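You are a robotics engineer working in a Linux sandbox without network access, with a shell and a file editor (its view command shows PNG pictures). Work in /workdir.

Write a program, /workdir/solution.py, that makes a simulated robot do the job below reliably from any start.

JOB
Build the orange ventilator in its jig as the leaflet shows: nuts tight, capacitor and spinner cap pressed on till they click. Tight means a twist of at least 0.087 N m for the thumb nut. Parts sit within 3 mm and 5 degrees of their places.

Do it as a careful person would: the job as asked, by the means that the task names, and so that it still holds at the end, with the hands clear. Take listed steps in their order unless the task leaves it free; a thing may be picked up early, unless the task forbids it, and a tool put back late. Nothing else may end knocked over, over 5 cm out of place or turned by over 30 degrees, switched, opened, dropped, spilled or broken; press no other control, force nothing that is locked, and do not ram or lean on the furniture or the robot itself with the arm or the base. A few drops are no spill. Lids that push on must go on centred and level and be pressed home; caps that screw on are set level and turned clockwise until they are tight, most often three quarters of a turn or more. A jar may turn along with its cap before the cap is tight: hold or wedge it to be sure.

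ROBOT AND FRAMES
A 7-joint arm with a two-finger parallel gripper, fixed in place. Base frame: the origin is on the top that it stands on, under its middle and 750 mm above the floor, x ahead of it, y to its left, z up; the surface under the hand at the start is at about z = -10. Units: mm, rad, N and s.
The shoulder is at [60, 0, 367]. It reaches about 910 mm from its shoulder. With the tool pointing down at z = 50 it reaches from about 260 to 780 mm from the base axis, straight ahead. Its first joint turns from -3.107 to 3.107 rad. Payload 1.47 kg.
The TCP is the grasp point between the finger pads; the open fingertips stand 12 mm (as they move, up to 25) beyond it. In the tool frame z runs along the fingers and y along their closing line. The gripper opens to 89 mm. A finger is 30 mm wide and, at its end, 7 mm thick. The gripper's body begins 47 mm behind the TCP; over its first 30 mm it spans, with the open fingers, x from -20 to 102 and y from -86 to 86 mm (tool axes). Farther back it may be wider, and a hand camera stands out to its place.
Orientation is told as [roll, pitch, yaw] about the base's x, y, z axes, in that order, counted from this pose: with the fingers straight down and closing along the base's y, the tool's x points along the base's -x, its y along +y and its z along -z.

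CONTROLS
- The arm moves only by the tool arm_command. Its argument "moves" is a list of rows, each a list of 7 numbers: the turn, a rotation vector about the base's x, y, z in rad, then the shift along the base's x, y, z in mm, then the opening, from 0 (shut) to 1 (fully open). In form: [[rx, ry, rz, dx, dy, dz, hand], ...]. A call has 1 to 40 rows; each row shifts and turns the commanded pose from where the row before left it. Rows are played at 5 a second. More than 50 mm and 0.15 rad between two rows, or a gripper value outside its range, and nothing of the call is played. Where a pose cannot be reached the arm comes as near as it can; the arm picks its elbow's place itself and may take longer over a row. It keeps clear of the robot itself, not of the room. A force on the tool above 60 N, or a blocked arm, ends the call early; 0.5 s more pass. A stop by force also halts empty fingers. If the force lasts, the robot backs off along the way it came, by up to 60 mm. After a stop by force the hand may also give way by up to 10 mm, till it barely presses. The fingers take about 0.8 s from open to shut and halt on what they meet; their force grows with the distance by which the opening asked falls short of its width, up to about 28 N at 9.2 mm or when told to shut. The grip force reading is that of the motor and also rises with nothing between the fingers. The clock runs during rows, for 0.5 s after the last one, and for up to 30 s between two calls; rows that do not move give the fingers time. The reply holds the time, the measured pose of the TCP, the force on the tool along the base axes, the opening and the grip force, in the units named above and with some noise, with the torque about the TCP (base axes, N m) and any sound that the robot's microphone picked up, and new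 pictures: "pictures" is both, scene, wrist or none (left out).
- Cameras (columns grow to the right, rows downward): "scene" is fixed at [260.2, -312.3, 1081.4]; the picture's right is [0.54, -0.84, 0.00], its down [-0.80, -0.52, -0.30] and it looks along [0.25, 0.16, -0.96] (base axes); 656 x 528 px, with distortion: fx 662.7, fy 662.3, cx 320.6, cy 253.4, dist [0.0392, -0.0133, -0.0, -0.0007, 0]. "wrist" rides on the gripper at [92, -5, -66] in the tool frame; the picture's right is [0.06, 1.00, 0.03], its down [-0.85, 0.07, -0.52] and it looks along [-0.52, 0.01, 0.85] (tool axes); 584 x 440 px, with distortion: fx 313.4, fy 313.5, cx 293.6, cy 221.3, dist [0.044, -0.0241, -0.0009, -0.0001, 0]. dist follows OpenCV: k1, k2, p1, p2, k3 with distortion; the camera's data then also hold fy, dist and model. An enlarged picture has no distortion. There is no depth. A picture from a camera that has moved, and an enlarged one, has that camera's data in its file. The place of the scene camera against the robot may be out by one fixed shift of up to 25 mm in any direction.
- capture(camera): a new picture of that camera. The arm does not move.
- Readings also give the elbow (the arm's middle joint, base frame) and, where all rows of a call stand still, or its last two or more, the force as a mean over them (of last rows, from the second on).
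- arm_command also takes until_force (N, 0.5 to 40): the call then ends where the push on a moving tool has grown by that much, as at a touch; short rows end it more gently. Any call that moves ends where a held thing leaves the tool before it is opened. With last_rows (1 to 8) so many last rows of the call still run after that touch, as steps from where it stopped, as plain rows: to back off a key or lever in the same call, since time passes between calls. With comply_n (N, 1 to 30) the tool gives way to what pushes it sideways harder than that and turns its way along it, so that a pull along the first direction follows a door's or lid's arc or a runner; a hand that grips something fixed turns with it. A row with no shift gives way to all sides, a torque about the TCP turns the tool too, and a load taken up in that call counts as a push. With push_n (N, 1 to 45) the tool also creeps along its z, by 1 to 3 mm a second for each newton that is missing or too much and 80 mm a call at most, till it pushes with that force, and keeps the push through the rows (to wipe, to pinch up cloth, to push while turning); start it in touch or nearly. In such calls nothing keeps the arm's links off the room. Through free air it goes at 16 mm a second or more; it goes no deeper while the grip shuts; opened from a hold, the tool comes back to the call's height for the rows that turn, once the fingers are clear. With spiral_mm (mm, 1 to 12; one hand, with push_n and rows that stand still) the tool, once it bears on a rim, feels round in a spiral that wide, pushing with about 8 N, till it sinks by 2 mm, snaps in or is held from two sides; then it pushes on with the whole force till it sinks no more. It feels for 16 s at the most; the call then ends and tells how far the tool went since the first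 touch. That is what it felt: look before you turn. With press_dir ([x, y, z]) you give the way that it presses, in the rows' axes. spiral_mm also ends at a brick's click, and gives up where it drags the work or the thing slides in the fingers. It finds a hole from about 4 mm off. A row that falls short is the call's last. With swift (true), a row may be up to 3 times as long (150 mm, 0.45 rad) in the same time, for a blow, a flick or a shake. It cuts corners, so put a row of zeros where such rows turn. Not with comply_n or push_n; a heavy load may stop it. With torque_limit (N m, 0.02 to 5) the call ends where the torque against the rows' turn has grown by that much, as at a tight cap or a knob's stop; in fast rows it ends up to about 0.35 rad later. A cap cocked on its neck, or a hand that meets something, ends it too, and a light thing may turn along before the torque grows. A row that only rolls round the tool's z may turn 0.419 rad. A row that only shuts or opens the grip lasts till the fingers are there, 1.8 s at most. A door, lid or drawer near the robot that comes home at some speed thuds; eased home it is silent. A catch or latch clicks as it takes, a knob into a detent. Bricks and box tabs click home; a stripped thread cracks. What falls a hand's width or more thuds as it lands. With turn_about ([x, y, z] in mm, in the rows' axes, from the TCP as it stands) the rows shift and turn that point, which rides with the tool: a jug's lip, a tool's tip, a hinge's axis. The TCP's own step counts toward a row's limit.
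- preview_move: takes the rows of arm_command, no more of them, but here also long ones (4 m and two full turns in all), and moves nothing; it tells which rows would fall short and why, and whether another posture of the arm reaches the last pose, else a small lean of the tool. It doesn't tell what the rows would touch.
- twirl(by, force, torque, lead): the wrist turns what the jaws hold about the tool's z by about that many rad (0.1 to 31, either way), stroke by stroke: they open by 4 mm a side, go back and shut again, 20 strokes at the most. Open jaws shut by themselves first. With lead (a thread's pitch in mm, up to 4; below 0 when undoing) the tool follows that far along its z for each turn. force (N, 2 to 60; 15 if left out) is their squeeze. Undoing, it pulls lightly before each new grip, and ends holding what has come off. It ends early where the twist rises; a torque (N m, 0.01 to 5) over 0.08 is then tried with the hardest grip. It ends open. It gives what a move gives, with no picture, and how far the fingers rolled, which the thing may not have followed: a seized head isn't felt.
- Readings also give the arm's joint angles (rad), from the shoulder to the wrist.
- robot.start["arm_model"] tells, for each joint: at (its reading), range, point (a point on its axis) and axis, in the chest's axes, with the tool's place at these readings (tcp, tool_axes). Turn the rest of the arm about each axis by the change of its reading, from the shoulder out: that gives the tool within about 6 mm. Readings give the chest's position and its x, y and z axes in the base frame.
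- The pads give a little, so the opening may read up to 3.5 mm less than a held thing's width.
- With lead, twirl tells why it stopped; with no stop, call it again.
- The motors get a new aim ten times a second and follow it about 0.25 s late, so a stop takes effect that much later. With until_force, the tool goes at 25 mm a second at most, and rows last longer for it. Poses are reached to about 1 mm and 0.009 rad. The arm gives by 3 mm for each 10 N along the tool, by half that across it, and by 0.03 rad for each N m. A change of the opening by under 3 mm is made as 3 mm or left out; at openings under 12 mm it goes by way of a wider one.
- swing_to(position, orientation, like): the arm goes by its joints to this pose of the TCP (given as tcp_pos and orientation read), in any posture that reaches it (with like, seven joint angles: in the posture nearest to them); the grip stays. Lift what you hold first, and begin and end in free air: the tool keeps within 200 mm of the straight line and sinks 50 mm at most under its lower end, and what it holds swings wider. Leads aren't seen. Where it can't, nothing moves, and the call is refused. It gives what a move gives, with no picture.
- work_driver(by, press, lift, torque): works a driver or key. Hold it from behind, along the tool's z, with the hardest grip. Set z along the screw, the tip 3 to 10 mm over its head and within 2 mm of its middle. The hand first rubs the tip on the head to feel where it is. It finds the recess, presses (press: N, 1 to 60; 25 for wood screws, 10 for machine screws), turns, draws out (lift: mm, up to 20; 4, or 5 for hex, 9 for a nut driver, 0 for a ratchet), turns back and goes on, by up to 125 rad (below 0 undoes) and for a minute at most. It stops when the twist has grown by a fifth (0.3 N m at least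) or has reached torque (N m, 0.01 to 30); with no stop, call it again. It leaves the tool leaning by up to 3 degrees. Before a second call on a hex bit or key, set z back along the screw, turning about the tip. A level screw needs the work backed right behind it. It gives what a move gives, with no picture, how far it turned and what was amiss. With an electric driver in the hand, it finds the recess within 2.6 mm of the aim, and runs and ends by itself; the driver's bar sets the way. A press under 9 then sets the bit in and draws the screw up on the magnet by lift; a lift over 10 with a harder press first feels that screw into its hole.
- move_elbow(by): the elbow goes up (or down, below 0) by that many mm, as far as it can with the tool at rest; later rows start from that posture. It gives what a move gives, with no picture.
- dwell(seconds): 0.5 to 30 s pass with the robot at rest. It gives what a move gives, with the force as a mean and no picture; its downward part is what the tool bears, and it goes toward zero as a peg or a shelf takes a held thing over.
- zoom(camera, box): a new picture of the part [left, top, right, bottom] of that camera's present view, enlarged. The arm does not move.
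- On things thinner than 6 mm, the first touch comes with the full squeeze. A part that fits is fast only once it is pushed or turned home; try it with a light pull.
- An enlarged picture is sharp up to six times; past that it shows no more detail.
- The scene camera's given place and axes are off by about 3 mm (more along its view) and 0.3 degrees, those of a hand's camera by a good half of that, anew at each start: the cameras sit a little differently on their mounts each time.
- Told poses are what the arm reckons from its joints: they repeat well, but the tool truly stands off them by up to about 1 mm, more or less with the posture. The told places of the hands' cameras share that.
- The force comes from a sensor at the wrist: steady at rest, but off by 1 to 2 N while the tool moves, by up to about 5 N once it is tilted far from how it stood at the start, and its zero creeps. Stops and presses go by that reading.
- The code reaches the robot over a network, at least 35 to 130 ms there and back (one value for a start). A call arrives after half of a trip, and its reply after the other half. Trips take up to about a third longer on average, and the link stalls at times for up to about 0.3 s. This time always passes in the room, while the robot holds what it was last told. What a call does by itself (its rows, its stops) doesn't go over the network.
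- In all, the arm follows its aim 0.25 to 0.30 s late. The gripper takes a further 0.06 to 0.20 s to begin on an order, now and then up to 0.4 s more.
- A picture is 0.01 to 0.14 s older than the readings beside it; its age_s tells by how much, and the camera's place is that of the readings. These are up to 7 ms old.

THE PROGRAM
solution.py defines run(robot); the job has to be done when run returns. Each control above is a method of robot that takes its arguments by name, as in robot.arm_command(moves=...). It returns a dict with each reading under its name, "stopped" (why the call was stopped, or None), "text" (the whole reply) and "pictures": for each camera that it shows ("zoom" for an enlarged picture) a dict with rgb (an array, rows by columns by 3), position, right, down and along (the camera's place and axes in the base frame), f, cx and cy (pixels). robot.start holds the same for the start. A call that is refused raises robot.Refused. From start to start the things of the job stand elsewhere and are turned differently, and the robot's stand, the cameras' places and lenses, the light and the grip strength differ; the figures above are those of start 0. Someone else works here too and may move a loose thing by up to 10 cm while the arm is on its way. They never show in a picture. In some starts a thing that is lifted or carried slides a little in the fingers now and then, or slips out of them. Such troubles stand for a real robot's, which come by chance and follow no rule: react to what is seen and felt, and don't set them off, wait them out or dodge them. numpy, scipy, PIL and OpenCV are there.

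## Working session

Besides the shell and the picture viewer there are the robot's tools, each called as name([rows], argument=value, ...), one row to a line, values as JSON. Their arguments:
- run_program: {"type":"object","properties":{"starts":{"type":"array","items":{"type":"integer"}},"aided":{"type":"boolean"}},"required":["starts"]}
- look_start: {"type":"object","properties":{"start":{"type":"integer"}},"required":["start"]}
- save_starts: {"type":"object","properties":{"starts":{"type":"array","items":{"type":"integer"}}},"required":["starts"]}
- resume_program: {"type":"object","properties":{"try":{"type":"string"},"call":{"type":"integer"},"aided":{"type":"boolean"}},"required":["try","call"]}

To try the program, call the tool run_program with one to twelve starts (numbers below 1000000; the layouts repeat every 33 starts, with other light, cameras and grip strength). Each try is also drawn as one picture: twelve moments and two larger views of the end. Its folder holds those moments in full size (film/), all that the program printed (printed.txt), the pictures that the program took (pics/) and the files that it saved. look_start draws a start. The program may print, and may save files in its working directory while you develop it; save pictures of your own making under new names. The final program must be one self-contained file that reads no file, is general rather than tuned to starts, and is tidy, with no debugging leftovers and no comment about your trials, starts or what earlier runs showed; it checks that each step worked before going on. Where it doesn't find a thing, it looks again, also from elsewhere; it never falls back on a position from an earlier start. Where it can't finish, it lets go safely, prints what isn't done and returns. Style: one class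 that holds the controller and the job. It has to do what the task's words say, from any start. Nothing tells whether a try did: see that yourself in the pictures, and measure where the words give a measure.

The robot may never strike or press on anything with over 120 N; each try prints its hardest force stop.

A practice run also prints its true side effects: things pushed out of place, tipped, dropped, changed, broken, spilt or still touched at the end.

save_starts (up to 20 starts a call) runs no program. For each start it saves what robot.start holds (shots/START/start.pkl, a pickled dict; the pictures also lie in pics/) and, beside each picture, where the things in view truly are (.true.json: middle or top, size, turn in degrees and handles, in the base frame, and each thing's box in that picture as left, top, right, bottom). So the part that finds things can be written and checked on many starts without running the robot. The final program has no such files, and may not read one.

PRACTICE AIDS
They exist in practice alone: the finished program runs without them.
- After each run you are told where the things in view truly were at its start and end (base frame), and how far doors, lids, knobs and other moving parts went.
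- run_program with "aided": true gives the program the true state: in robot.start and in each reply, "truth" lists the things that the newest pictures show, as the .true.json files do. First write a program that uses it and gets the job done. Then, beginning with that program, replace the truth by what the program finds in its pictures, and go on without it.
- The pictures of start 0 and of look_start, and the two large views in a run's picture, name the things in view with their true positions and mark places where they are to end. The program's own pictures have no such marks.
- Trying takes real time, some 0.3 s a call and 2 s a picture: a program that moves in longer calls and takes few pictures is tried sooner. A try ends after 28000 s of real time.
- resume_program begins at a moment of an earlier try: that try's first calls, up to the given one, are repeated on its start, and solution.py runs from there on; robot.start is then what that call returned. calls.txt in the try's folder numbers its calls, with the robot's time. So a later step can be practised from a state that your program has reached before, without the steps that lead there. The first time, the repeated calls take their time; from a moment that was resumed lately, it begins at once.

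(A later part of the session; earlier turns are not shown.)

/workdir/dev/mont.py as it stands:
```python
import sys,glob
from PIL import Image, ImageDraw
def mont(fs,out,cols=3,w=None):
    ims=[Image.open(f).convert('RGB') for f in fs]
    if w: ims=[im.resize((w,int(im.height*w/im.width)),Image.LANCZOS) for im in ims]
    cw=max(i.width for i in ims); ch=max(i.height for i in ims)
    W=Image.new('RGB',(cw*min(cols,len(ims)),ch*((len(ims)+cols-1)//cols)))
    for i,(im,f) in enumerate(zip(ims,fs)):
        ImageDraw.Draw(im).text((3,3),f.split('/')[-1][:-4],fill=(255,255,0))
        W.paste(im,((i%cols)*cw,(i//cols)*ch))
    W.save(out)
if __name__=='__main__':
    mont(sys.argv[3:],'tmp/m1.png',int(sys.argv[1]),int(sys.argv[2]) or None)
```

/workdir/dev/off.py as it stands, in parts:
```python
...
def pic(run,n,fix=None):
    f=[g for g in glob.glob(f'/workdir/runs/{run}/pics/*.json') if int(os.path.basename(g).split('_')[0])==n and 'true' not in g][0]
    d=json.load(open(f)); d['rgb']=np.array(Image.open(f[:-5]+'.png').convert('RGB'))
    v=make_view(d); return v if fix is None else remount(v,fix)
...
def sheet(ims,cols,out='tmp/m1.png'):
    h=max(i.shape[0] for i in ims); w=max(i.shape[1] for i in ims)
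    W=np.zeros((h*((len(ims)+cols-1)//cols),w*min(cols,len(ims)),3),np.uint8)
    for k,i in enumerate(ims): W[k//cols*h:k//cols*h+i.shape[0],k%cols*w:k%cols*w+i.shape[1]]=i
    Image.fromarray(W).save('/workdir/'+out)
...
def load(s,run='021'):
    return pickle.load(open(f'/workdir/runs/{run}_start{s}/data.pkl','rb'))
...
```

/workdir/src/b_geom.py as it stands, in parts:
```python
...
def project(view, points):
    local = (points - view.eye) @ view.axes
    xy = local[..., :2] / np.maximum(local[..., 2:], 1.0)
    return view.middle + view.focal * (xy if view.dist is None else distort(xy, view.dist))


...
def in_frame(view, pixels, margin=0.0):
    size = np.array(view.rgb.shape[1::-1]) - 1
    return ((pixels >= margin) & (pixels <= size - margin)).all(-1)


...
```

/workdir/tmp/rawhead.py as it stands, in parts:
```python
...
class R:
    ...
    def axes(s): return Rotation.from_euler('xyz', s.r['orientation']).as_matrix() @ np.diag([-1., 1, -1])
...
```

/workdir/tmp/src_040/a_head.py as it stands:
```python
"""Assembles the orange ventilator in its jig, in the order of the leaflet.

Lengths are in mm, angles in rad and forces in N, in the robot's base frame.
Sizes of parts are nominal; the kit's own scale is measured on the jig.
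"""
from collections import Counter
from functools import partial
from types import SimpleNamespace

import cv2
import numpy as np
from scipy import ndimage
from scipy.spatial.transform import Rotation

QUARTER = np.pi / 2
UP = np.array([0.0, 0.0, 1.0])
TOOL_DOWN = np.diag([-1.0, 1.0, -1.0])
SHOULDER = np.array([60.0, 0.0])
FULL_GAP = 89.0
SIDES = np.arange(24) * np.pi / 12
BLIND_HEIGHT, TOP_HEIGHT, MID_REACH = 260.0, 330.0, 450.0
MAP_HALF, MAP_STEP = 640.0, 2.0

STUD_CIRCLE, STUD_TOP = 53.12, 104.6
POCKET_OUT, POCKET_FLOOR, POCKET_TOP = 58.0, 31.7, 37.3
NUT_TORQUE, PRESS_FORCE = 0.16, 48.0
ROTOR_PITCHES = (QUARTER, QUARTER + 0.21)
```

View /workdir/runs/059_start31/film.png

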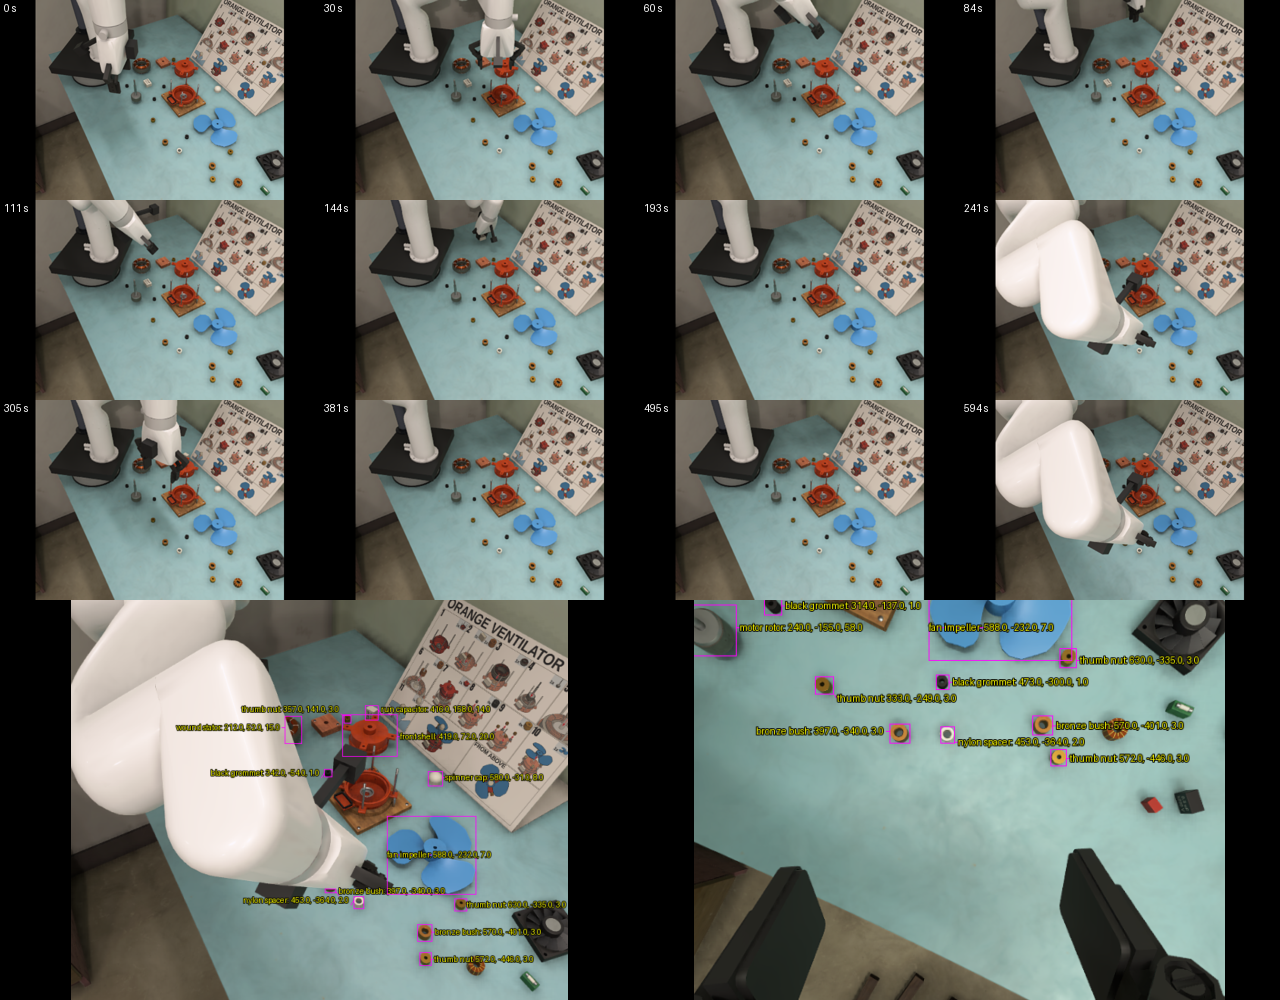

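```bash
cd /workdir && P=runs/059_start54/pics; ls $P | grep png | tail -12 | tr '\n' ' '; python3 dev/mont.py 4 390 $(ls $P/*.png | tail -9) $(ls runs/059_start54/film/* | tail -3); tail -82 runs/059_start54/calls.txt | awk '{printf "%s:%s:%s ", $1,int($2),substr($4,1,3)}'
```

```text
271_wrist.png 272_zoom.png 273_zoom.png 274_zoom.png 282_zoom.png 286_zoom.png 296_zoom.png 300_zoom.png 304_zoom.png 305_zoom.png 310_zoom.png 329_zoom.png 257:417:zoo 258:418:arm 259:421:arm 260:423:arm 261:423:zoo 262:424:arm 263:426:arm 264:430:arm 265:430:zoo 266:430:zoo 267:432:arm 268:435:arm 269:438:arm 270:438:zoo 271:439:arm 272:442:arm 273:442:arm 274:444:arm 275:445:arm 276:447:arm 277:447:arm 278:449:arm 279:450:arm 280:451:arm 281:452:arm 282:454:arm 283:455:arm 284:456:arm 285:458:arm 286:459:arm 287:460:arm 288:460:zoo 289:462:arm 290:464:arm 291:465:arm 292:467:arm 293:468:arm 294:470:arm 295:470:arm 296:472:arm 297:473:arm 298:474:arm 299:475:arm 300:477:arm 301:478:arm 302:479:arm 303:481:arm 304:483:arm 305:495:arm 306:497:arm 307:500:arm 308:501:arm 309:521:arm 310:521:arm 311:523:arm 312:524:arm 313:525:mov 314:536:arm 315:538:arm 316:539:arm 317:540:mov 318:551:arm 319:553:arm 320:555:arm 321:556:mov 322:567:arm 323:568:arm 324:569:arm 325:570:mov 326:581:arm 327:582:arm 328:583:arm 329:584:mov 330:595:arm 331:596:arm 332:596:arm 333:597:mov 334:608:arm 335:609:arm 336:610:arm 337:611:mov 338:622:arm 
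```

View /workdir/tmp/m1.png

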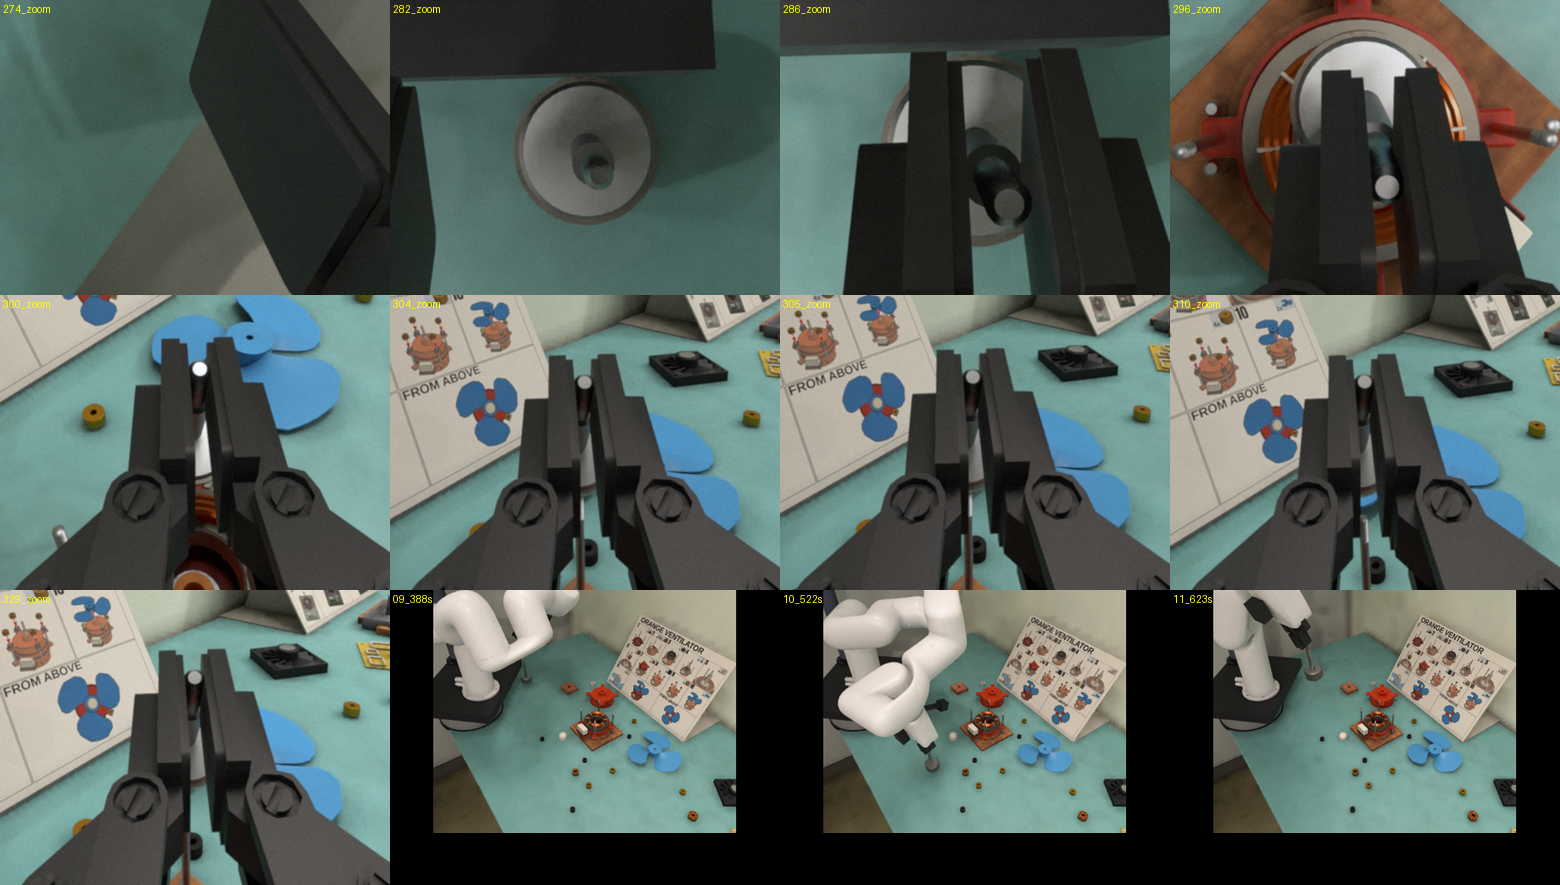

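```bash
cd /workdir && cat > tmp/r1.py <<'P'
exec(open('dev/off.py').read())
run='059_start54'; ims=[]
for k in (282,286,296,300,304,310):
    v=pic(run,k); print(k,v.eye,'along',v.axes[:,2],'f',v.focal)
    d=json.load(open(glob.glob(f'runs/{run}/pics/{k}_*.json')[0])); s=1000/d['f']
    if k in (286,296,300,304): ims.append(cv2.warpAffine(v.rgb,np.float32([[s,0,200-s*d['cx']],[0,s,100-s*d['cy']]]),(400,560)))
sheet([np.uint8(255*(i/255.)**.6) for i in ims],4)
P
python3 tmp/r1.py; sed -n 246,258p runs/059_start54/calls.txt | tr '\n' ';'; sed -n '/^def pitch_of/,$p' src/d_find.py
```

```text
282 [145.  185.  292.4] along [-0.17 -0.   -0.99] f [1311.3 1311.3]
286 [145.8 186.2 219.4] along [-0.17 -0.   -0.99] f [1217.7 1217.7]
296 [487.5 -41.1 300.9] along [ 0.17 -0.   -0.99] f [990.9 990.9]
300 [397.3 -36.9 271.7] along [ 0.82 -0.03 -0.57] f [614.9 614.9]
304 [370.5 -37.2 236.8] along [ 0.97 -0.02 -0.25] f [573.7 573.7]
310 [366.  -40.8 249.5] along [ 0.97 -0.01 -0.23] f [573.7 573.7]
246 398.0 s arm_command;247 399.4 s arm_command;248 399.5 s zoom;249 400.6 s arm_command;250 400.9 s preview_move;251 402.6 s arm_command;252 407.2 s arm_command;253 411.6 s arm_command;254 412.7 s arm_command;255 414.6 s swing_to;256 417.3 s arm_command;257 417.4 s zoom;258 418.6 s arm_command;
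```

View /workdir/tmp/m1.png

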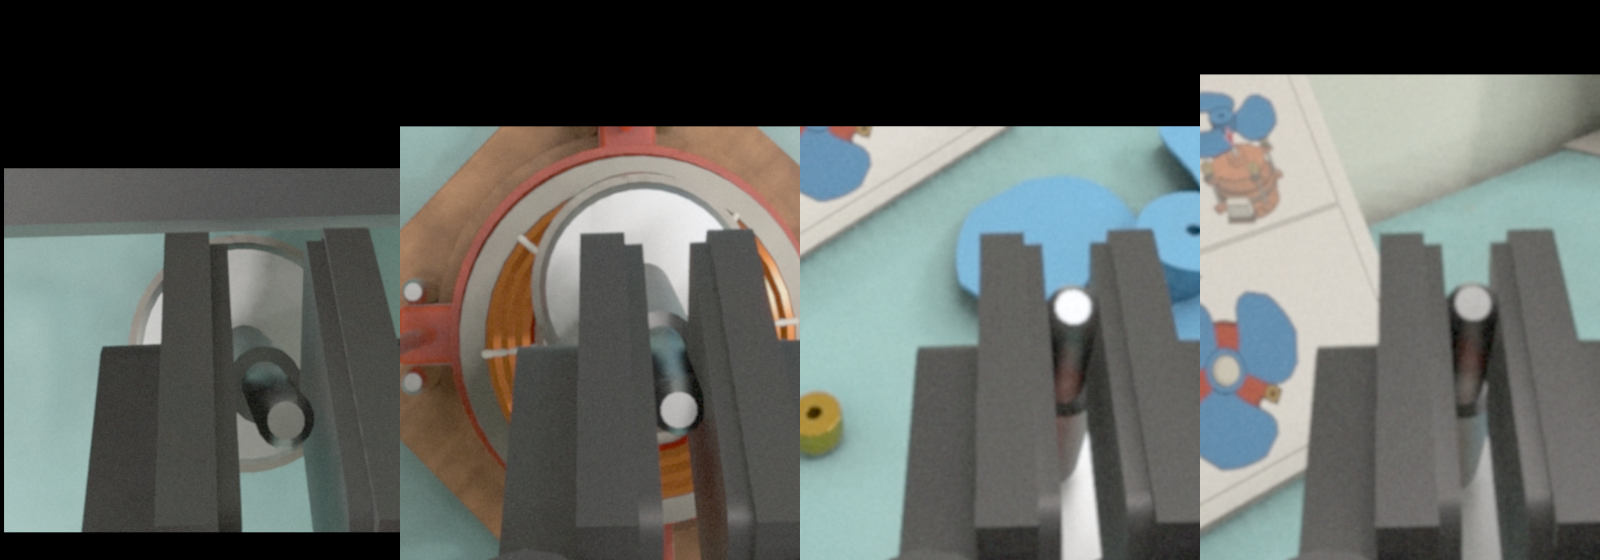

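```bash
cd /workdir && sed -n '1,20p;66,$p' src/d_find.py; sed -n '/^def freedom/,/^def edge_map/p;/^def pitch_of/,$p' src/c_fit.py; sed -n 14,40p src/a_head.py
```

```text
# ---------------------------------------------------------------- finding things

# The half widths of the patch that a part covers on the table, and how far its middle may lie from the patch's.
PATCHES = {"grommet": (2, 11, 7), "spacer": (2, 13, 9), "nut": (2, 14, 7), "bush": (2, 16, 9), "cap": (2, 20, 12),
           "capacitor": (2, 22, 15), "rotor": (7, 30, 15), "stator": (22, 56, 18), "front shell": (30, 56, 18),
           "impeller": (19, 42, 70)}

# The ranges of a part's tones: its lightness against the table's, its red and its blue.
ANY, WHITE = (-9, 9), ((-0.3, 9), (-0.14, 0.17), (-0.29, 0.07))
COLOURS = {"spacer": WHITE, "cap": WHITE, "capacitor": WHITE, "grommet": ((-9, -0.35), *WHITE[1:]),
           "nut": (ANY, (-0.15, 0.42), (-9, -0.3)), "bush": (ANY, (0.14, 0.6), (-9, -0.48)),
           "rotor": ((-9, 0.55), (-0.25, 0.25), (-0.35, 9)), "stator": (ANY, (-9, 0.57), (-9, -0.28)),
           "front shell": (ANY, (0.62, 9), ANY), "impeller": (ANY, (-9, -0.27), (-0.05, 9))}

# The pitches in which a small round part may come to rest after a fall.
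TUMBLES = {"bush": (QUARTER,), "spacer": (QUARTER,), "grommet": (QUARTER,), "nut": (0.87, QUARTER, np.pi),
           "cap": (QUARTER, 1.75, 2.21, 2.74, np.pi)}

def finger_mask(view, tcp, axes, gap):
    """The pixels of a wrist picture that the fingers cover."""
    mask = np.zeros(view.rgb.shape[:2], np.uint8)
    low, high, _ = hand_boxes(gap, gap)
    for least, most in zip(low[-6:], high[-6:]):
        corners = block(least - 4, most + 4, 500) @ axes.T + tcp
        cv2.fillConvexPoly(mask, cv2.convexHull(np.int32(np.clip(project(view, corners), -3000, 3000))), 1)
    return mask > 0


def bare_table(view, typical, hidden):
    """The pixels that show the table's own top, in light or in shadow."""
    tone = tones(view)
    ground = np.broadcast_to(np.float32(typical), tone.shape)
    for dark, tolerance, sigma in ((1.0, 0.16, 40), (0.8, 0.11, 20), (0.7, 0.10, 10)):
        light, red, blue = np.moveaxis(tone - ground, -1, 0)
        like = (np.hypot(red, blue) < tolerance) & (light > -dark) & (light < 0.6 * dark) & ~hidden
        like = ndimage.binary_erosion(like, np.ones((3, 3))).astype(np.float32)
        weight = cv2.GaussianBlur(like, (0, 0), sigma)[..., None]
        ground = (cv2.GaussianBlur(tone * like[..., None], (0, 0), sigma) + 0.01 * ground) / (weight + 0.01)
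    light, red, blue = np.moveaxis(tone - ground, -1, 0)
    bare = (np.hypot(red, blue) < 0.11) & (light > -0.7) & (light < 0.35) & ~hidden
    steep = contrast(np.hypot(*np.gradient(tone, axis=(0, 1))))
    labels, _ = ndimage.label(ndimage.binary_erosion(bare & (steep < 0.02 + 2 * np.median(steep))))
    sizes = np.bincount(labels.ravel())
    return ndimage.binary_dilation((labels > 0) & (sizes[labels] > 0.15 * sizes[1:].max(initial=0)), iterations=3, mask=bare)


def lumps(covered, least=2.8):
    """The cells of a map in the middle of its covered patches, widest first, and each one's half width."""
    depth = ndimage.gaussian_filter(ndimage.distance_transform_edt(covered), 0.8) * MAP_STEP
    labels, count = ndimage.label((depth >= ndimage.maximum_filter(depth, 7)) & (depth > least), np.ones((3, 3)))
    cells = np.round(ndimage.center_of_mass(labels > 0, labels, range(1, count + 1))).astype(int)
    return sorted(((depth[tuple(cell)], tuple(cell)) for cell in cells), reverse=True)


def bulges(covered):
    """The lumps that stick out of wider patches."""
    wide = disc_mean(disc_mean(covered, 32 / MAP_STEP) > 0.9999, 32 / MAP_STEP) > 1e-4
    return lumps(covered & ~wide, 2.1)


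def off_colour(name, view, pose, table_tone):
    """How far a match is marked down because the picture lacks the part's colour there; glare excuses much."""
    part = KINDS[name]
    tone = sample(tones(view), project(view, placed(pose, 0.85 * part.points + 0.15 * part.middle * UP)))
    colour = np.array([np.percentile(tone[:, 0], 75) - table_tone[0], np.median(tone[:, 1]), np.percentile(tone[:, 2], 25)])
    amiss = np.abs(colour - np.clip(colour, *np.transpose(COLOURS[name]))).sum()
    glare = colour[0] > (0.1 if unit(view.eye - pose.place)[2] > 0.97 else 0.45)
    return min(3 * amiss, 0.15 if glare or part.radius > 20 else 0.5)


def attitudes(name, tumbled):
    """The pitches in which a part is looked for, each with its yaws; `tumbled` adds those after a fall."""
    if name == "capacitor":
        return {pitch: np.arange(18) * np.pi / 18 for pitch in (-QUARTER, 0.0)}
    if name == "rotor":
        return {pitch: np.arange(90 if pitch else 1) * np.pi / 45 for pitch in (0.0, *ROTOR_PITCHES)}
    if name in ("front shell", "impeller"):
        return {0.0: SIDES / (4 if name == "front shell" else 3)}
    return {pitch: SIDES if 0 < pitch < np.pi else [0.0] for pitch in (0.0, *TUMBLES.get(name, ()) * tumbled)}


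def guesses(view, name, middle, scale, tumbled, search):
    """Rough poses of a part that rests near this point of the table, one for each pitch that suits the view."""
    part = KINDS[name]

    def swept(yaw, pitch):
        pose = resting(name, middle, scale, yaw, pitch)
        seen = placed(pose, part.middle * UP)
        pose.place += point(on_level(view, project(view, middle + 6 * UP), seen[2]) - seen, 0)
        return sweep(view, part.outline, pose, search)

    poses = [max((swept(yaw, pitch) for yaw in yaws), key=lambda pose: pose.match)
             for pitch, yaws in attitudes(name, tumbled).items()]
    return [pose for pose in poses if pose.match > max(other.match for other in poses) - 0.12]


def neighbours(name, pose):
    """Resting poses of a large part that are near this one, but too far from it for a fit to get there."""
    if name == "rotor" and abs(pitch_of(pose.axes)) > 0.5:
        return [resting(name, footing(name, pose), pose.scale, bearing(pose.axes[:, 1]) - QUARTER + turned, pitch)
                for turned in np.arange(-2, 3) * 0.025 for pitch in ROTOR_PITCHES]
    return [swung(pose, pose.place, turned * pose.axes[:, 2]) for turned in np.arange(-7, 8) * 0.04 if KINDS[name].radius > 50]


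def recognise(view, name, *where):
    """The pose near a point of the table in which the part best explains the view."""
    outline, poses = KINDS[name].outline, []
    for rough in guesses(view, name, *where):
        others = neighbours(name, rough) if rough.match > 0.45 else []
        poses.append(refit(view, outline, rough, others, freedom(across=2, yaw=0.05, scale=0.01), (5, 3, 2)))
        poses[-1].match = (poses[-1].match + max(rough.match, sweep(view, outline, poses[-1], 0).match)) / 2
    return max(poses, key=lambda pose: pose.match + 0.03 * abs(pose.axes[2, 2]))


def slipped(view, name, pose, pinch, axes, was_up):
    """The pose that a part has slid or swung into, between pads that meet it at `pinch` and close along y of `axes`."""
    part, (x, y, z) = KINDS[name], axes.T
    swing = y * (0.03 if part.height > 20 else 0.005)
    slips = [np.r_[shift, 0, 0, 0, 0] for shift in (0.3 * x, 0.2 * y, 3 * UP, 3 * was_up)]
    slips += [np.r_[np.cross(swing, pose.place - pinch), swing, 0], *freedom(scale=0.005 if part.radius > 20 else 0.02)]
    slips += [np.r_[0, 0, 0, 0.03 * pose.axes[:, 2], 0]] * int(part.radius > 50)
    others = neighbours(name, pose) if name != "rotor" else [swung(pose, pinch, 0.07 * k * y) for k in range(-13, 14)]
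    near = refit(view, part.outline, pose, others, slips, (7, 5, 3, 2))
    far = refit(view, part.outline, pose, others, slips, (14, 10, 7, 5, 3, 2), search=8)
    between_pads = ((placed(far, part.points) - pinch) @ z).min() < 2.5
    return far if between_pads and far.match > near.match + 0.15 else near


def read_label(view, pose):
    """The capacitor's pose with z toward the bold line of its print, and whether that was seen."""
    facing = unit(view.eye - pose.place) @ pose.axes[:, 0]
    if abs(facing) < 0.35:
        return pose, False
    pose = pose if facing > 0 else overturned("capacitor", pose, 2)
    y, z = np.meshgrid(np.linspace(-13, 13, 105), np.linspace(21.5, 2.9, 76))
    light = sample(tones(view), project(view, placed(pose, np.stack([0 * y + 8.2, y, z], -1))))[..., 0].copy()
    ink = cv2.morphologyEx(light, cv2.MORPH_BLACKHAT, np.ones((13, 13), np.uint8))
    upper, lower = ink[:38].mean(), ink[38:].mean()
    if max(upper, lower) < 0.07:
        return pose, False
    return (pose if upper > lower else overturned("capacitor", pose, 0)), True


def read_collar(view, pose):
    """The pose of a nut that stands on end and is seen aslant: upside down if its collar shows."""
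    if abs(pose.axes[2, 2]) < 0.9 or unit(view.eye - pose.place)[2] > 0.97:
        return pose
    poses = [pose, fit([view], KINDS["nut"].outline, overturned("nut", pose), freedom(across=3, scale=0.02), search=5)]
    upside_down, upright = sorted(poses, key=lambda either: either.axes[2, 2])
    return upside_down if sweep(view, collar_outline, upside_down, 0).match > 0.37 else upright


def make_thing(name, pose, sure=True):
    """A part on the table; `sure` tells whether it is known which end is its top."""
    return SimpleNamespace(name=name, pose=pose, points=placed(pose, KINDS[name].points), sure=sure, missed=False, failed=[])
def freedom(across=0.0, up=0.0, tilt=0.0, yaw=0.0, scale=0.0):
    spread = np.array([across, across, up, tilt, tilt, yaw, scale])
    return np.diag(spread)[spread > 0]


def edge_map(view, sector):
def pitch_of(axes):
    return float(np.arctan2(-axes[2, 0], axes[2, 2]))
from scipy.spatial.distance import cdist
from scipy.spatial.transform import Rotation

QUARTER = np.pi / 2
UP = np.array([0.0, 0.0, 1.0])
TOOL_DOWN = np.diag([-1.0, 1.0, -1.0])
SHOULDER = np.array([60.0, 0.0])
FULL_GAP, ARM_RADIUS = 89.0, 55.0
SIDES = np.arange(24) * np.pi / 12
BLIND_HEIGHT, TOP_HEIGHT, MID_REACH = 260.0, 330.0, 450.0
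MAP_HALF, MAP_STEP = 640.0, 2.0
CARRY_COST = 0.6  # what it costs to move a part before it is taken, where a touch of the hand costs 1
HANDLED = 1.5  # the match given to a part that the hand has set down itself

STUD_CIRCLE, STUD_TOP = 53.12, 104.6
POCKET_OUT, POCKET_FLOOR, POCKET_TOP = 58.0, 31.7, 37.3
NUT_TIGHT, NUT_TORQUE, PRESS_FORCE = 0.087, 0.16, 48.0
ROTOR_PITCHES = (QUARTER, QUARTER + 0.21)
COLLAR_RADIUS, COLLAR_HEIGHT = 5.95, 2.9
CAP_RADIUS, CAP_WAIST, CAP_DOME = 14.15, 10.6, 11.9
```

```bash
cd /workdir && sed -n '/^def refit/,/^def pitch_of/p' src/c_fit.py | grep -v '^$' | sed '/^def freedom/,/^    return found/d' | head -60; sed -n '/^def kind/,/^def ring(/p;/^def box_outline/,/return outline/p' src/c_fit.py | grep -v '^$'; grep -n 'KINDS.items\|in KINDS\b' src/*.py; python3 - <<'P'
exec(open('dev/off.py').read())
ims=[]
for f in sorted(glob.glob('runs/059_start31/pics/*.json')):
    k=int(os.path.basename(f)[:3])
    if k<110: continue
    v=pic('059_start31',k); u=project(v,np.array([416,158,14.]))
    if in_frame(v,u[None],20)[0] and ('zoom' not in f or abs(u[0]-v.rgb.shape[1]/2)<130) and len(ims)<8:
        print(os.path.basename(f)[:-5],v.eye.round(),end='; '); h=int(v.focal[0]*70/np.linalg.norm(v.eye-[416,158,14]))
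        ims.append(cv2.resize(cv2.getRectSubPix(v.rgb,(2*h,2*h),tuple(map(float,u))),(195,195)))
sheet(ims,8)
P
```

```text
def refit(view, outline, pose, others, *limits, **options):
    """The fit that starts from this pose, unless one that starts from one of the others is clearly better."""
    near = fit([view], outline, pose, *limits, **options)
    fits = [fit([view], outline, other, *limits, **options) for other in others]
    return max([near] + fits, key=lambda found: found.match - 0.1 * min(angle_between(found.axes, near.axes), 0.4))
def resting(name, middle, scale, yaw=0.0, pitch=0.0):
    """The pose of a part that rests on the table with its middle over this point, tipped about its own y."""
    part = KINDS[name]
    pose = make_pose(middle, yaw, scale)
    pose.axes = pose.axes @ turn([0.0, pitch, 0.0])
    pose.place = pose.place - scale * point(part.middle * pose.axes[:, 2], (part.points @ pose.axes[2]).min())
    return pose
def footing(name, pose):
    """The point under the middle of a resting part."""
    return point(placed(pose, KINDS[name].middle * UP), placed(pose, KINDS[name].points)[:, 2].min())
def overturned(name, pose, axis=1):
    """The pose after half a turn about one of the part's own axes."""
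    return swung(pose, placed(pose, KINDS[name].height / 2 * UP), np.pi * pose.axes[:, axis])
def pitch_of(axes):
def box_outline(length, width, height):
    half = np.array([length, width, height]) / 2
    def outline(eye):
        facing = np.sign(eye - half * UP) * (np.abs(eye - half * UP) > half)
        edges = []
        for axis in range(3):
            a, b = (axis + 1) % 3, (axis + 2) % 3
            for sign_a, sign_b in ((-1, -1), (-1, 1), (1, -1), (1, 1)):
                if facing[a] == sign_a or facing[b] == sign_b:
                    middle, along = half * UP, np.eye(3)[axis] * (half[axis] - 2)
                    middle[a], middle[b] = middle[a] + sign_a * half[a], middle[b] + sign_b * half[b]
                    edges.append(line(middle - along, middle + along, int(half[axis])))
        return np.vstack(edges)
    return outline
def kind(outline, points, count, width, tips, middle=None):
    """A kind of part: its shape, how many there are, the width at which it is held and the fingertips' height on it.
    `enough` is the match by which it is recognised; a small outline matches more easily by chance.
    """
    points = np.vstack(points)
    height, radius = points[:, 2].max(), np.hypot(*points[:, :2].T).max()
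    return SimpleNamespace(outline=outline, points=points, count=count, width=width, tips=tips, height=height,
                           radius=radius, middle=middle or height / 2, enough=0.54 if radius > 20 else 0.64)
def ring(radius, height, bore, count, tips, collar=0.0):
src/e_arm.py:28:        self.loose = Counter({name: part.count for name, part in KINDS.items()})
135_wrist [279. 278. 396.]; 142_zoom [279. 278. 396.]; 144_zoom [279. 278. 396.]; 149_wrist [279. 278. 396.]; 152_zoom [279. 278. 396.]; 154_zoom [279. 277. 396.]; 173_wrist [298.  40. 396.]; 175_zoom [298.  40. 396.]; 
```

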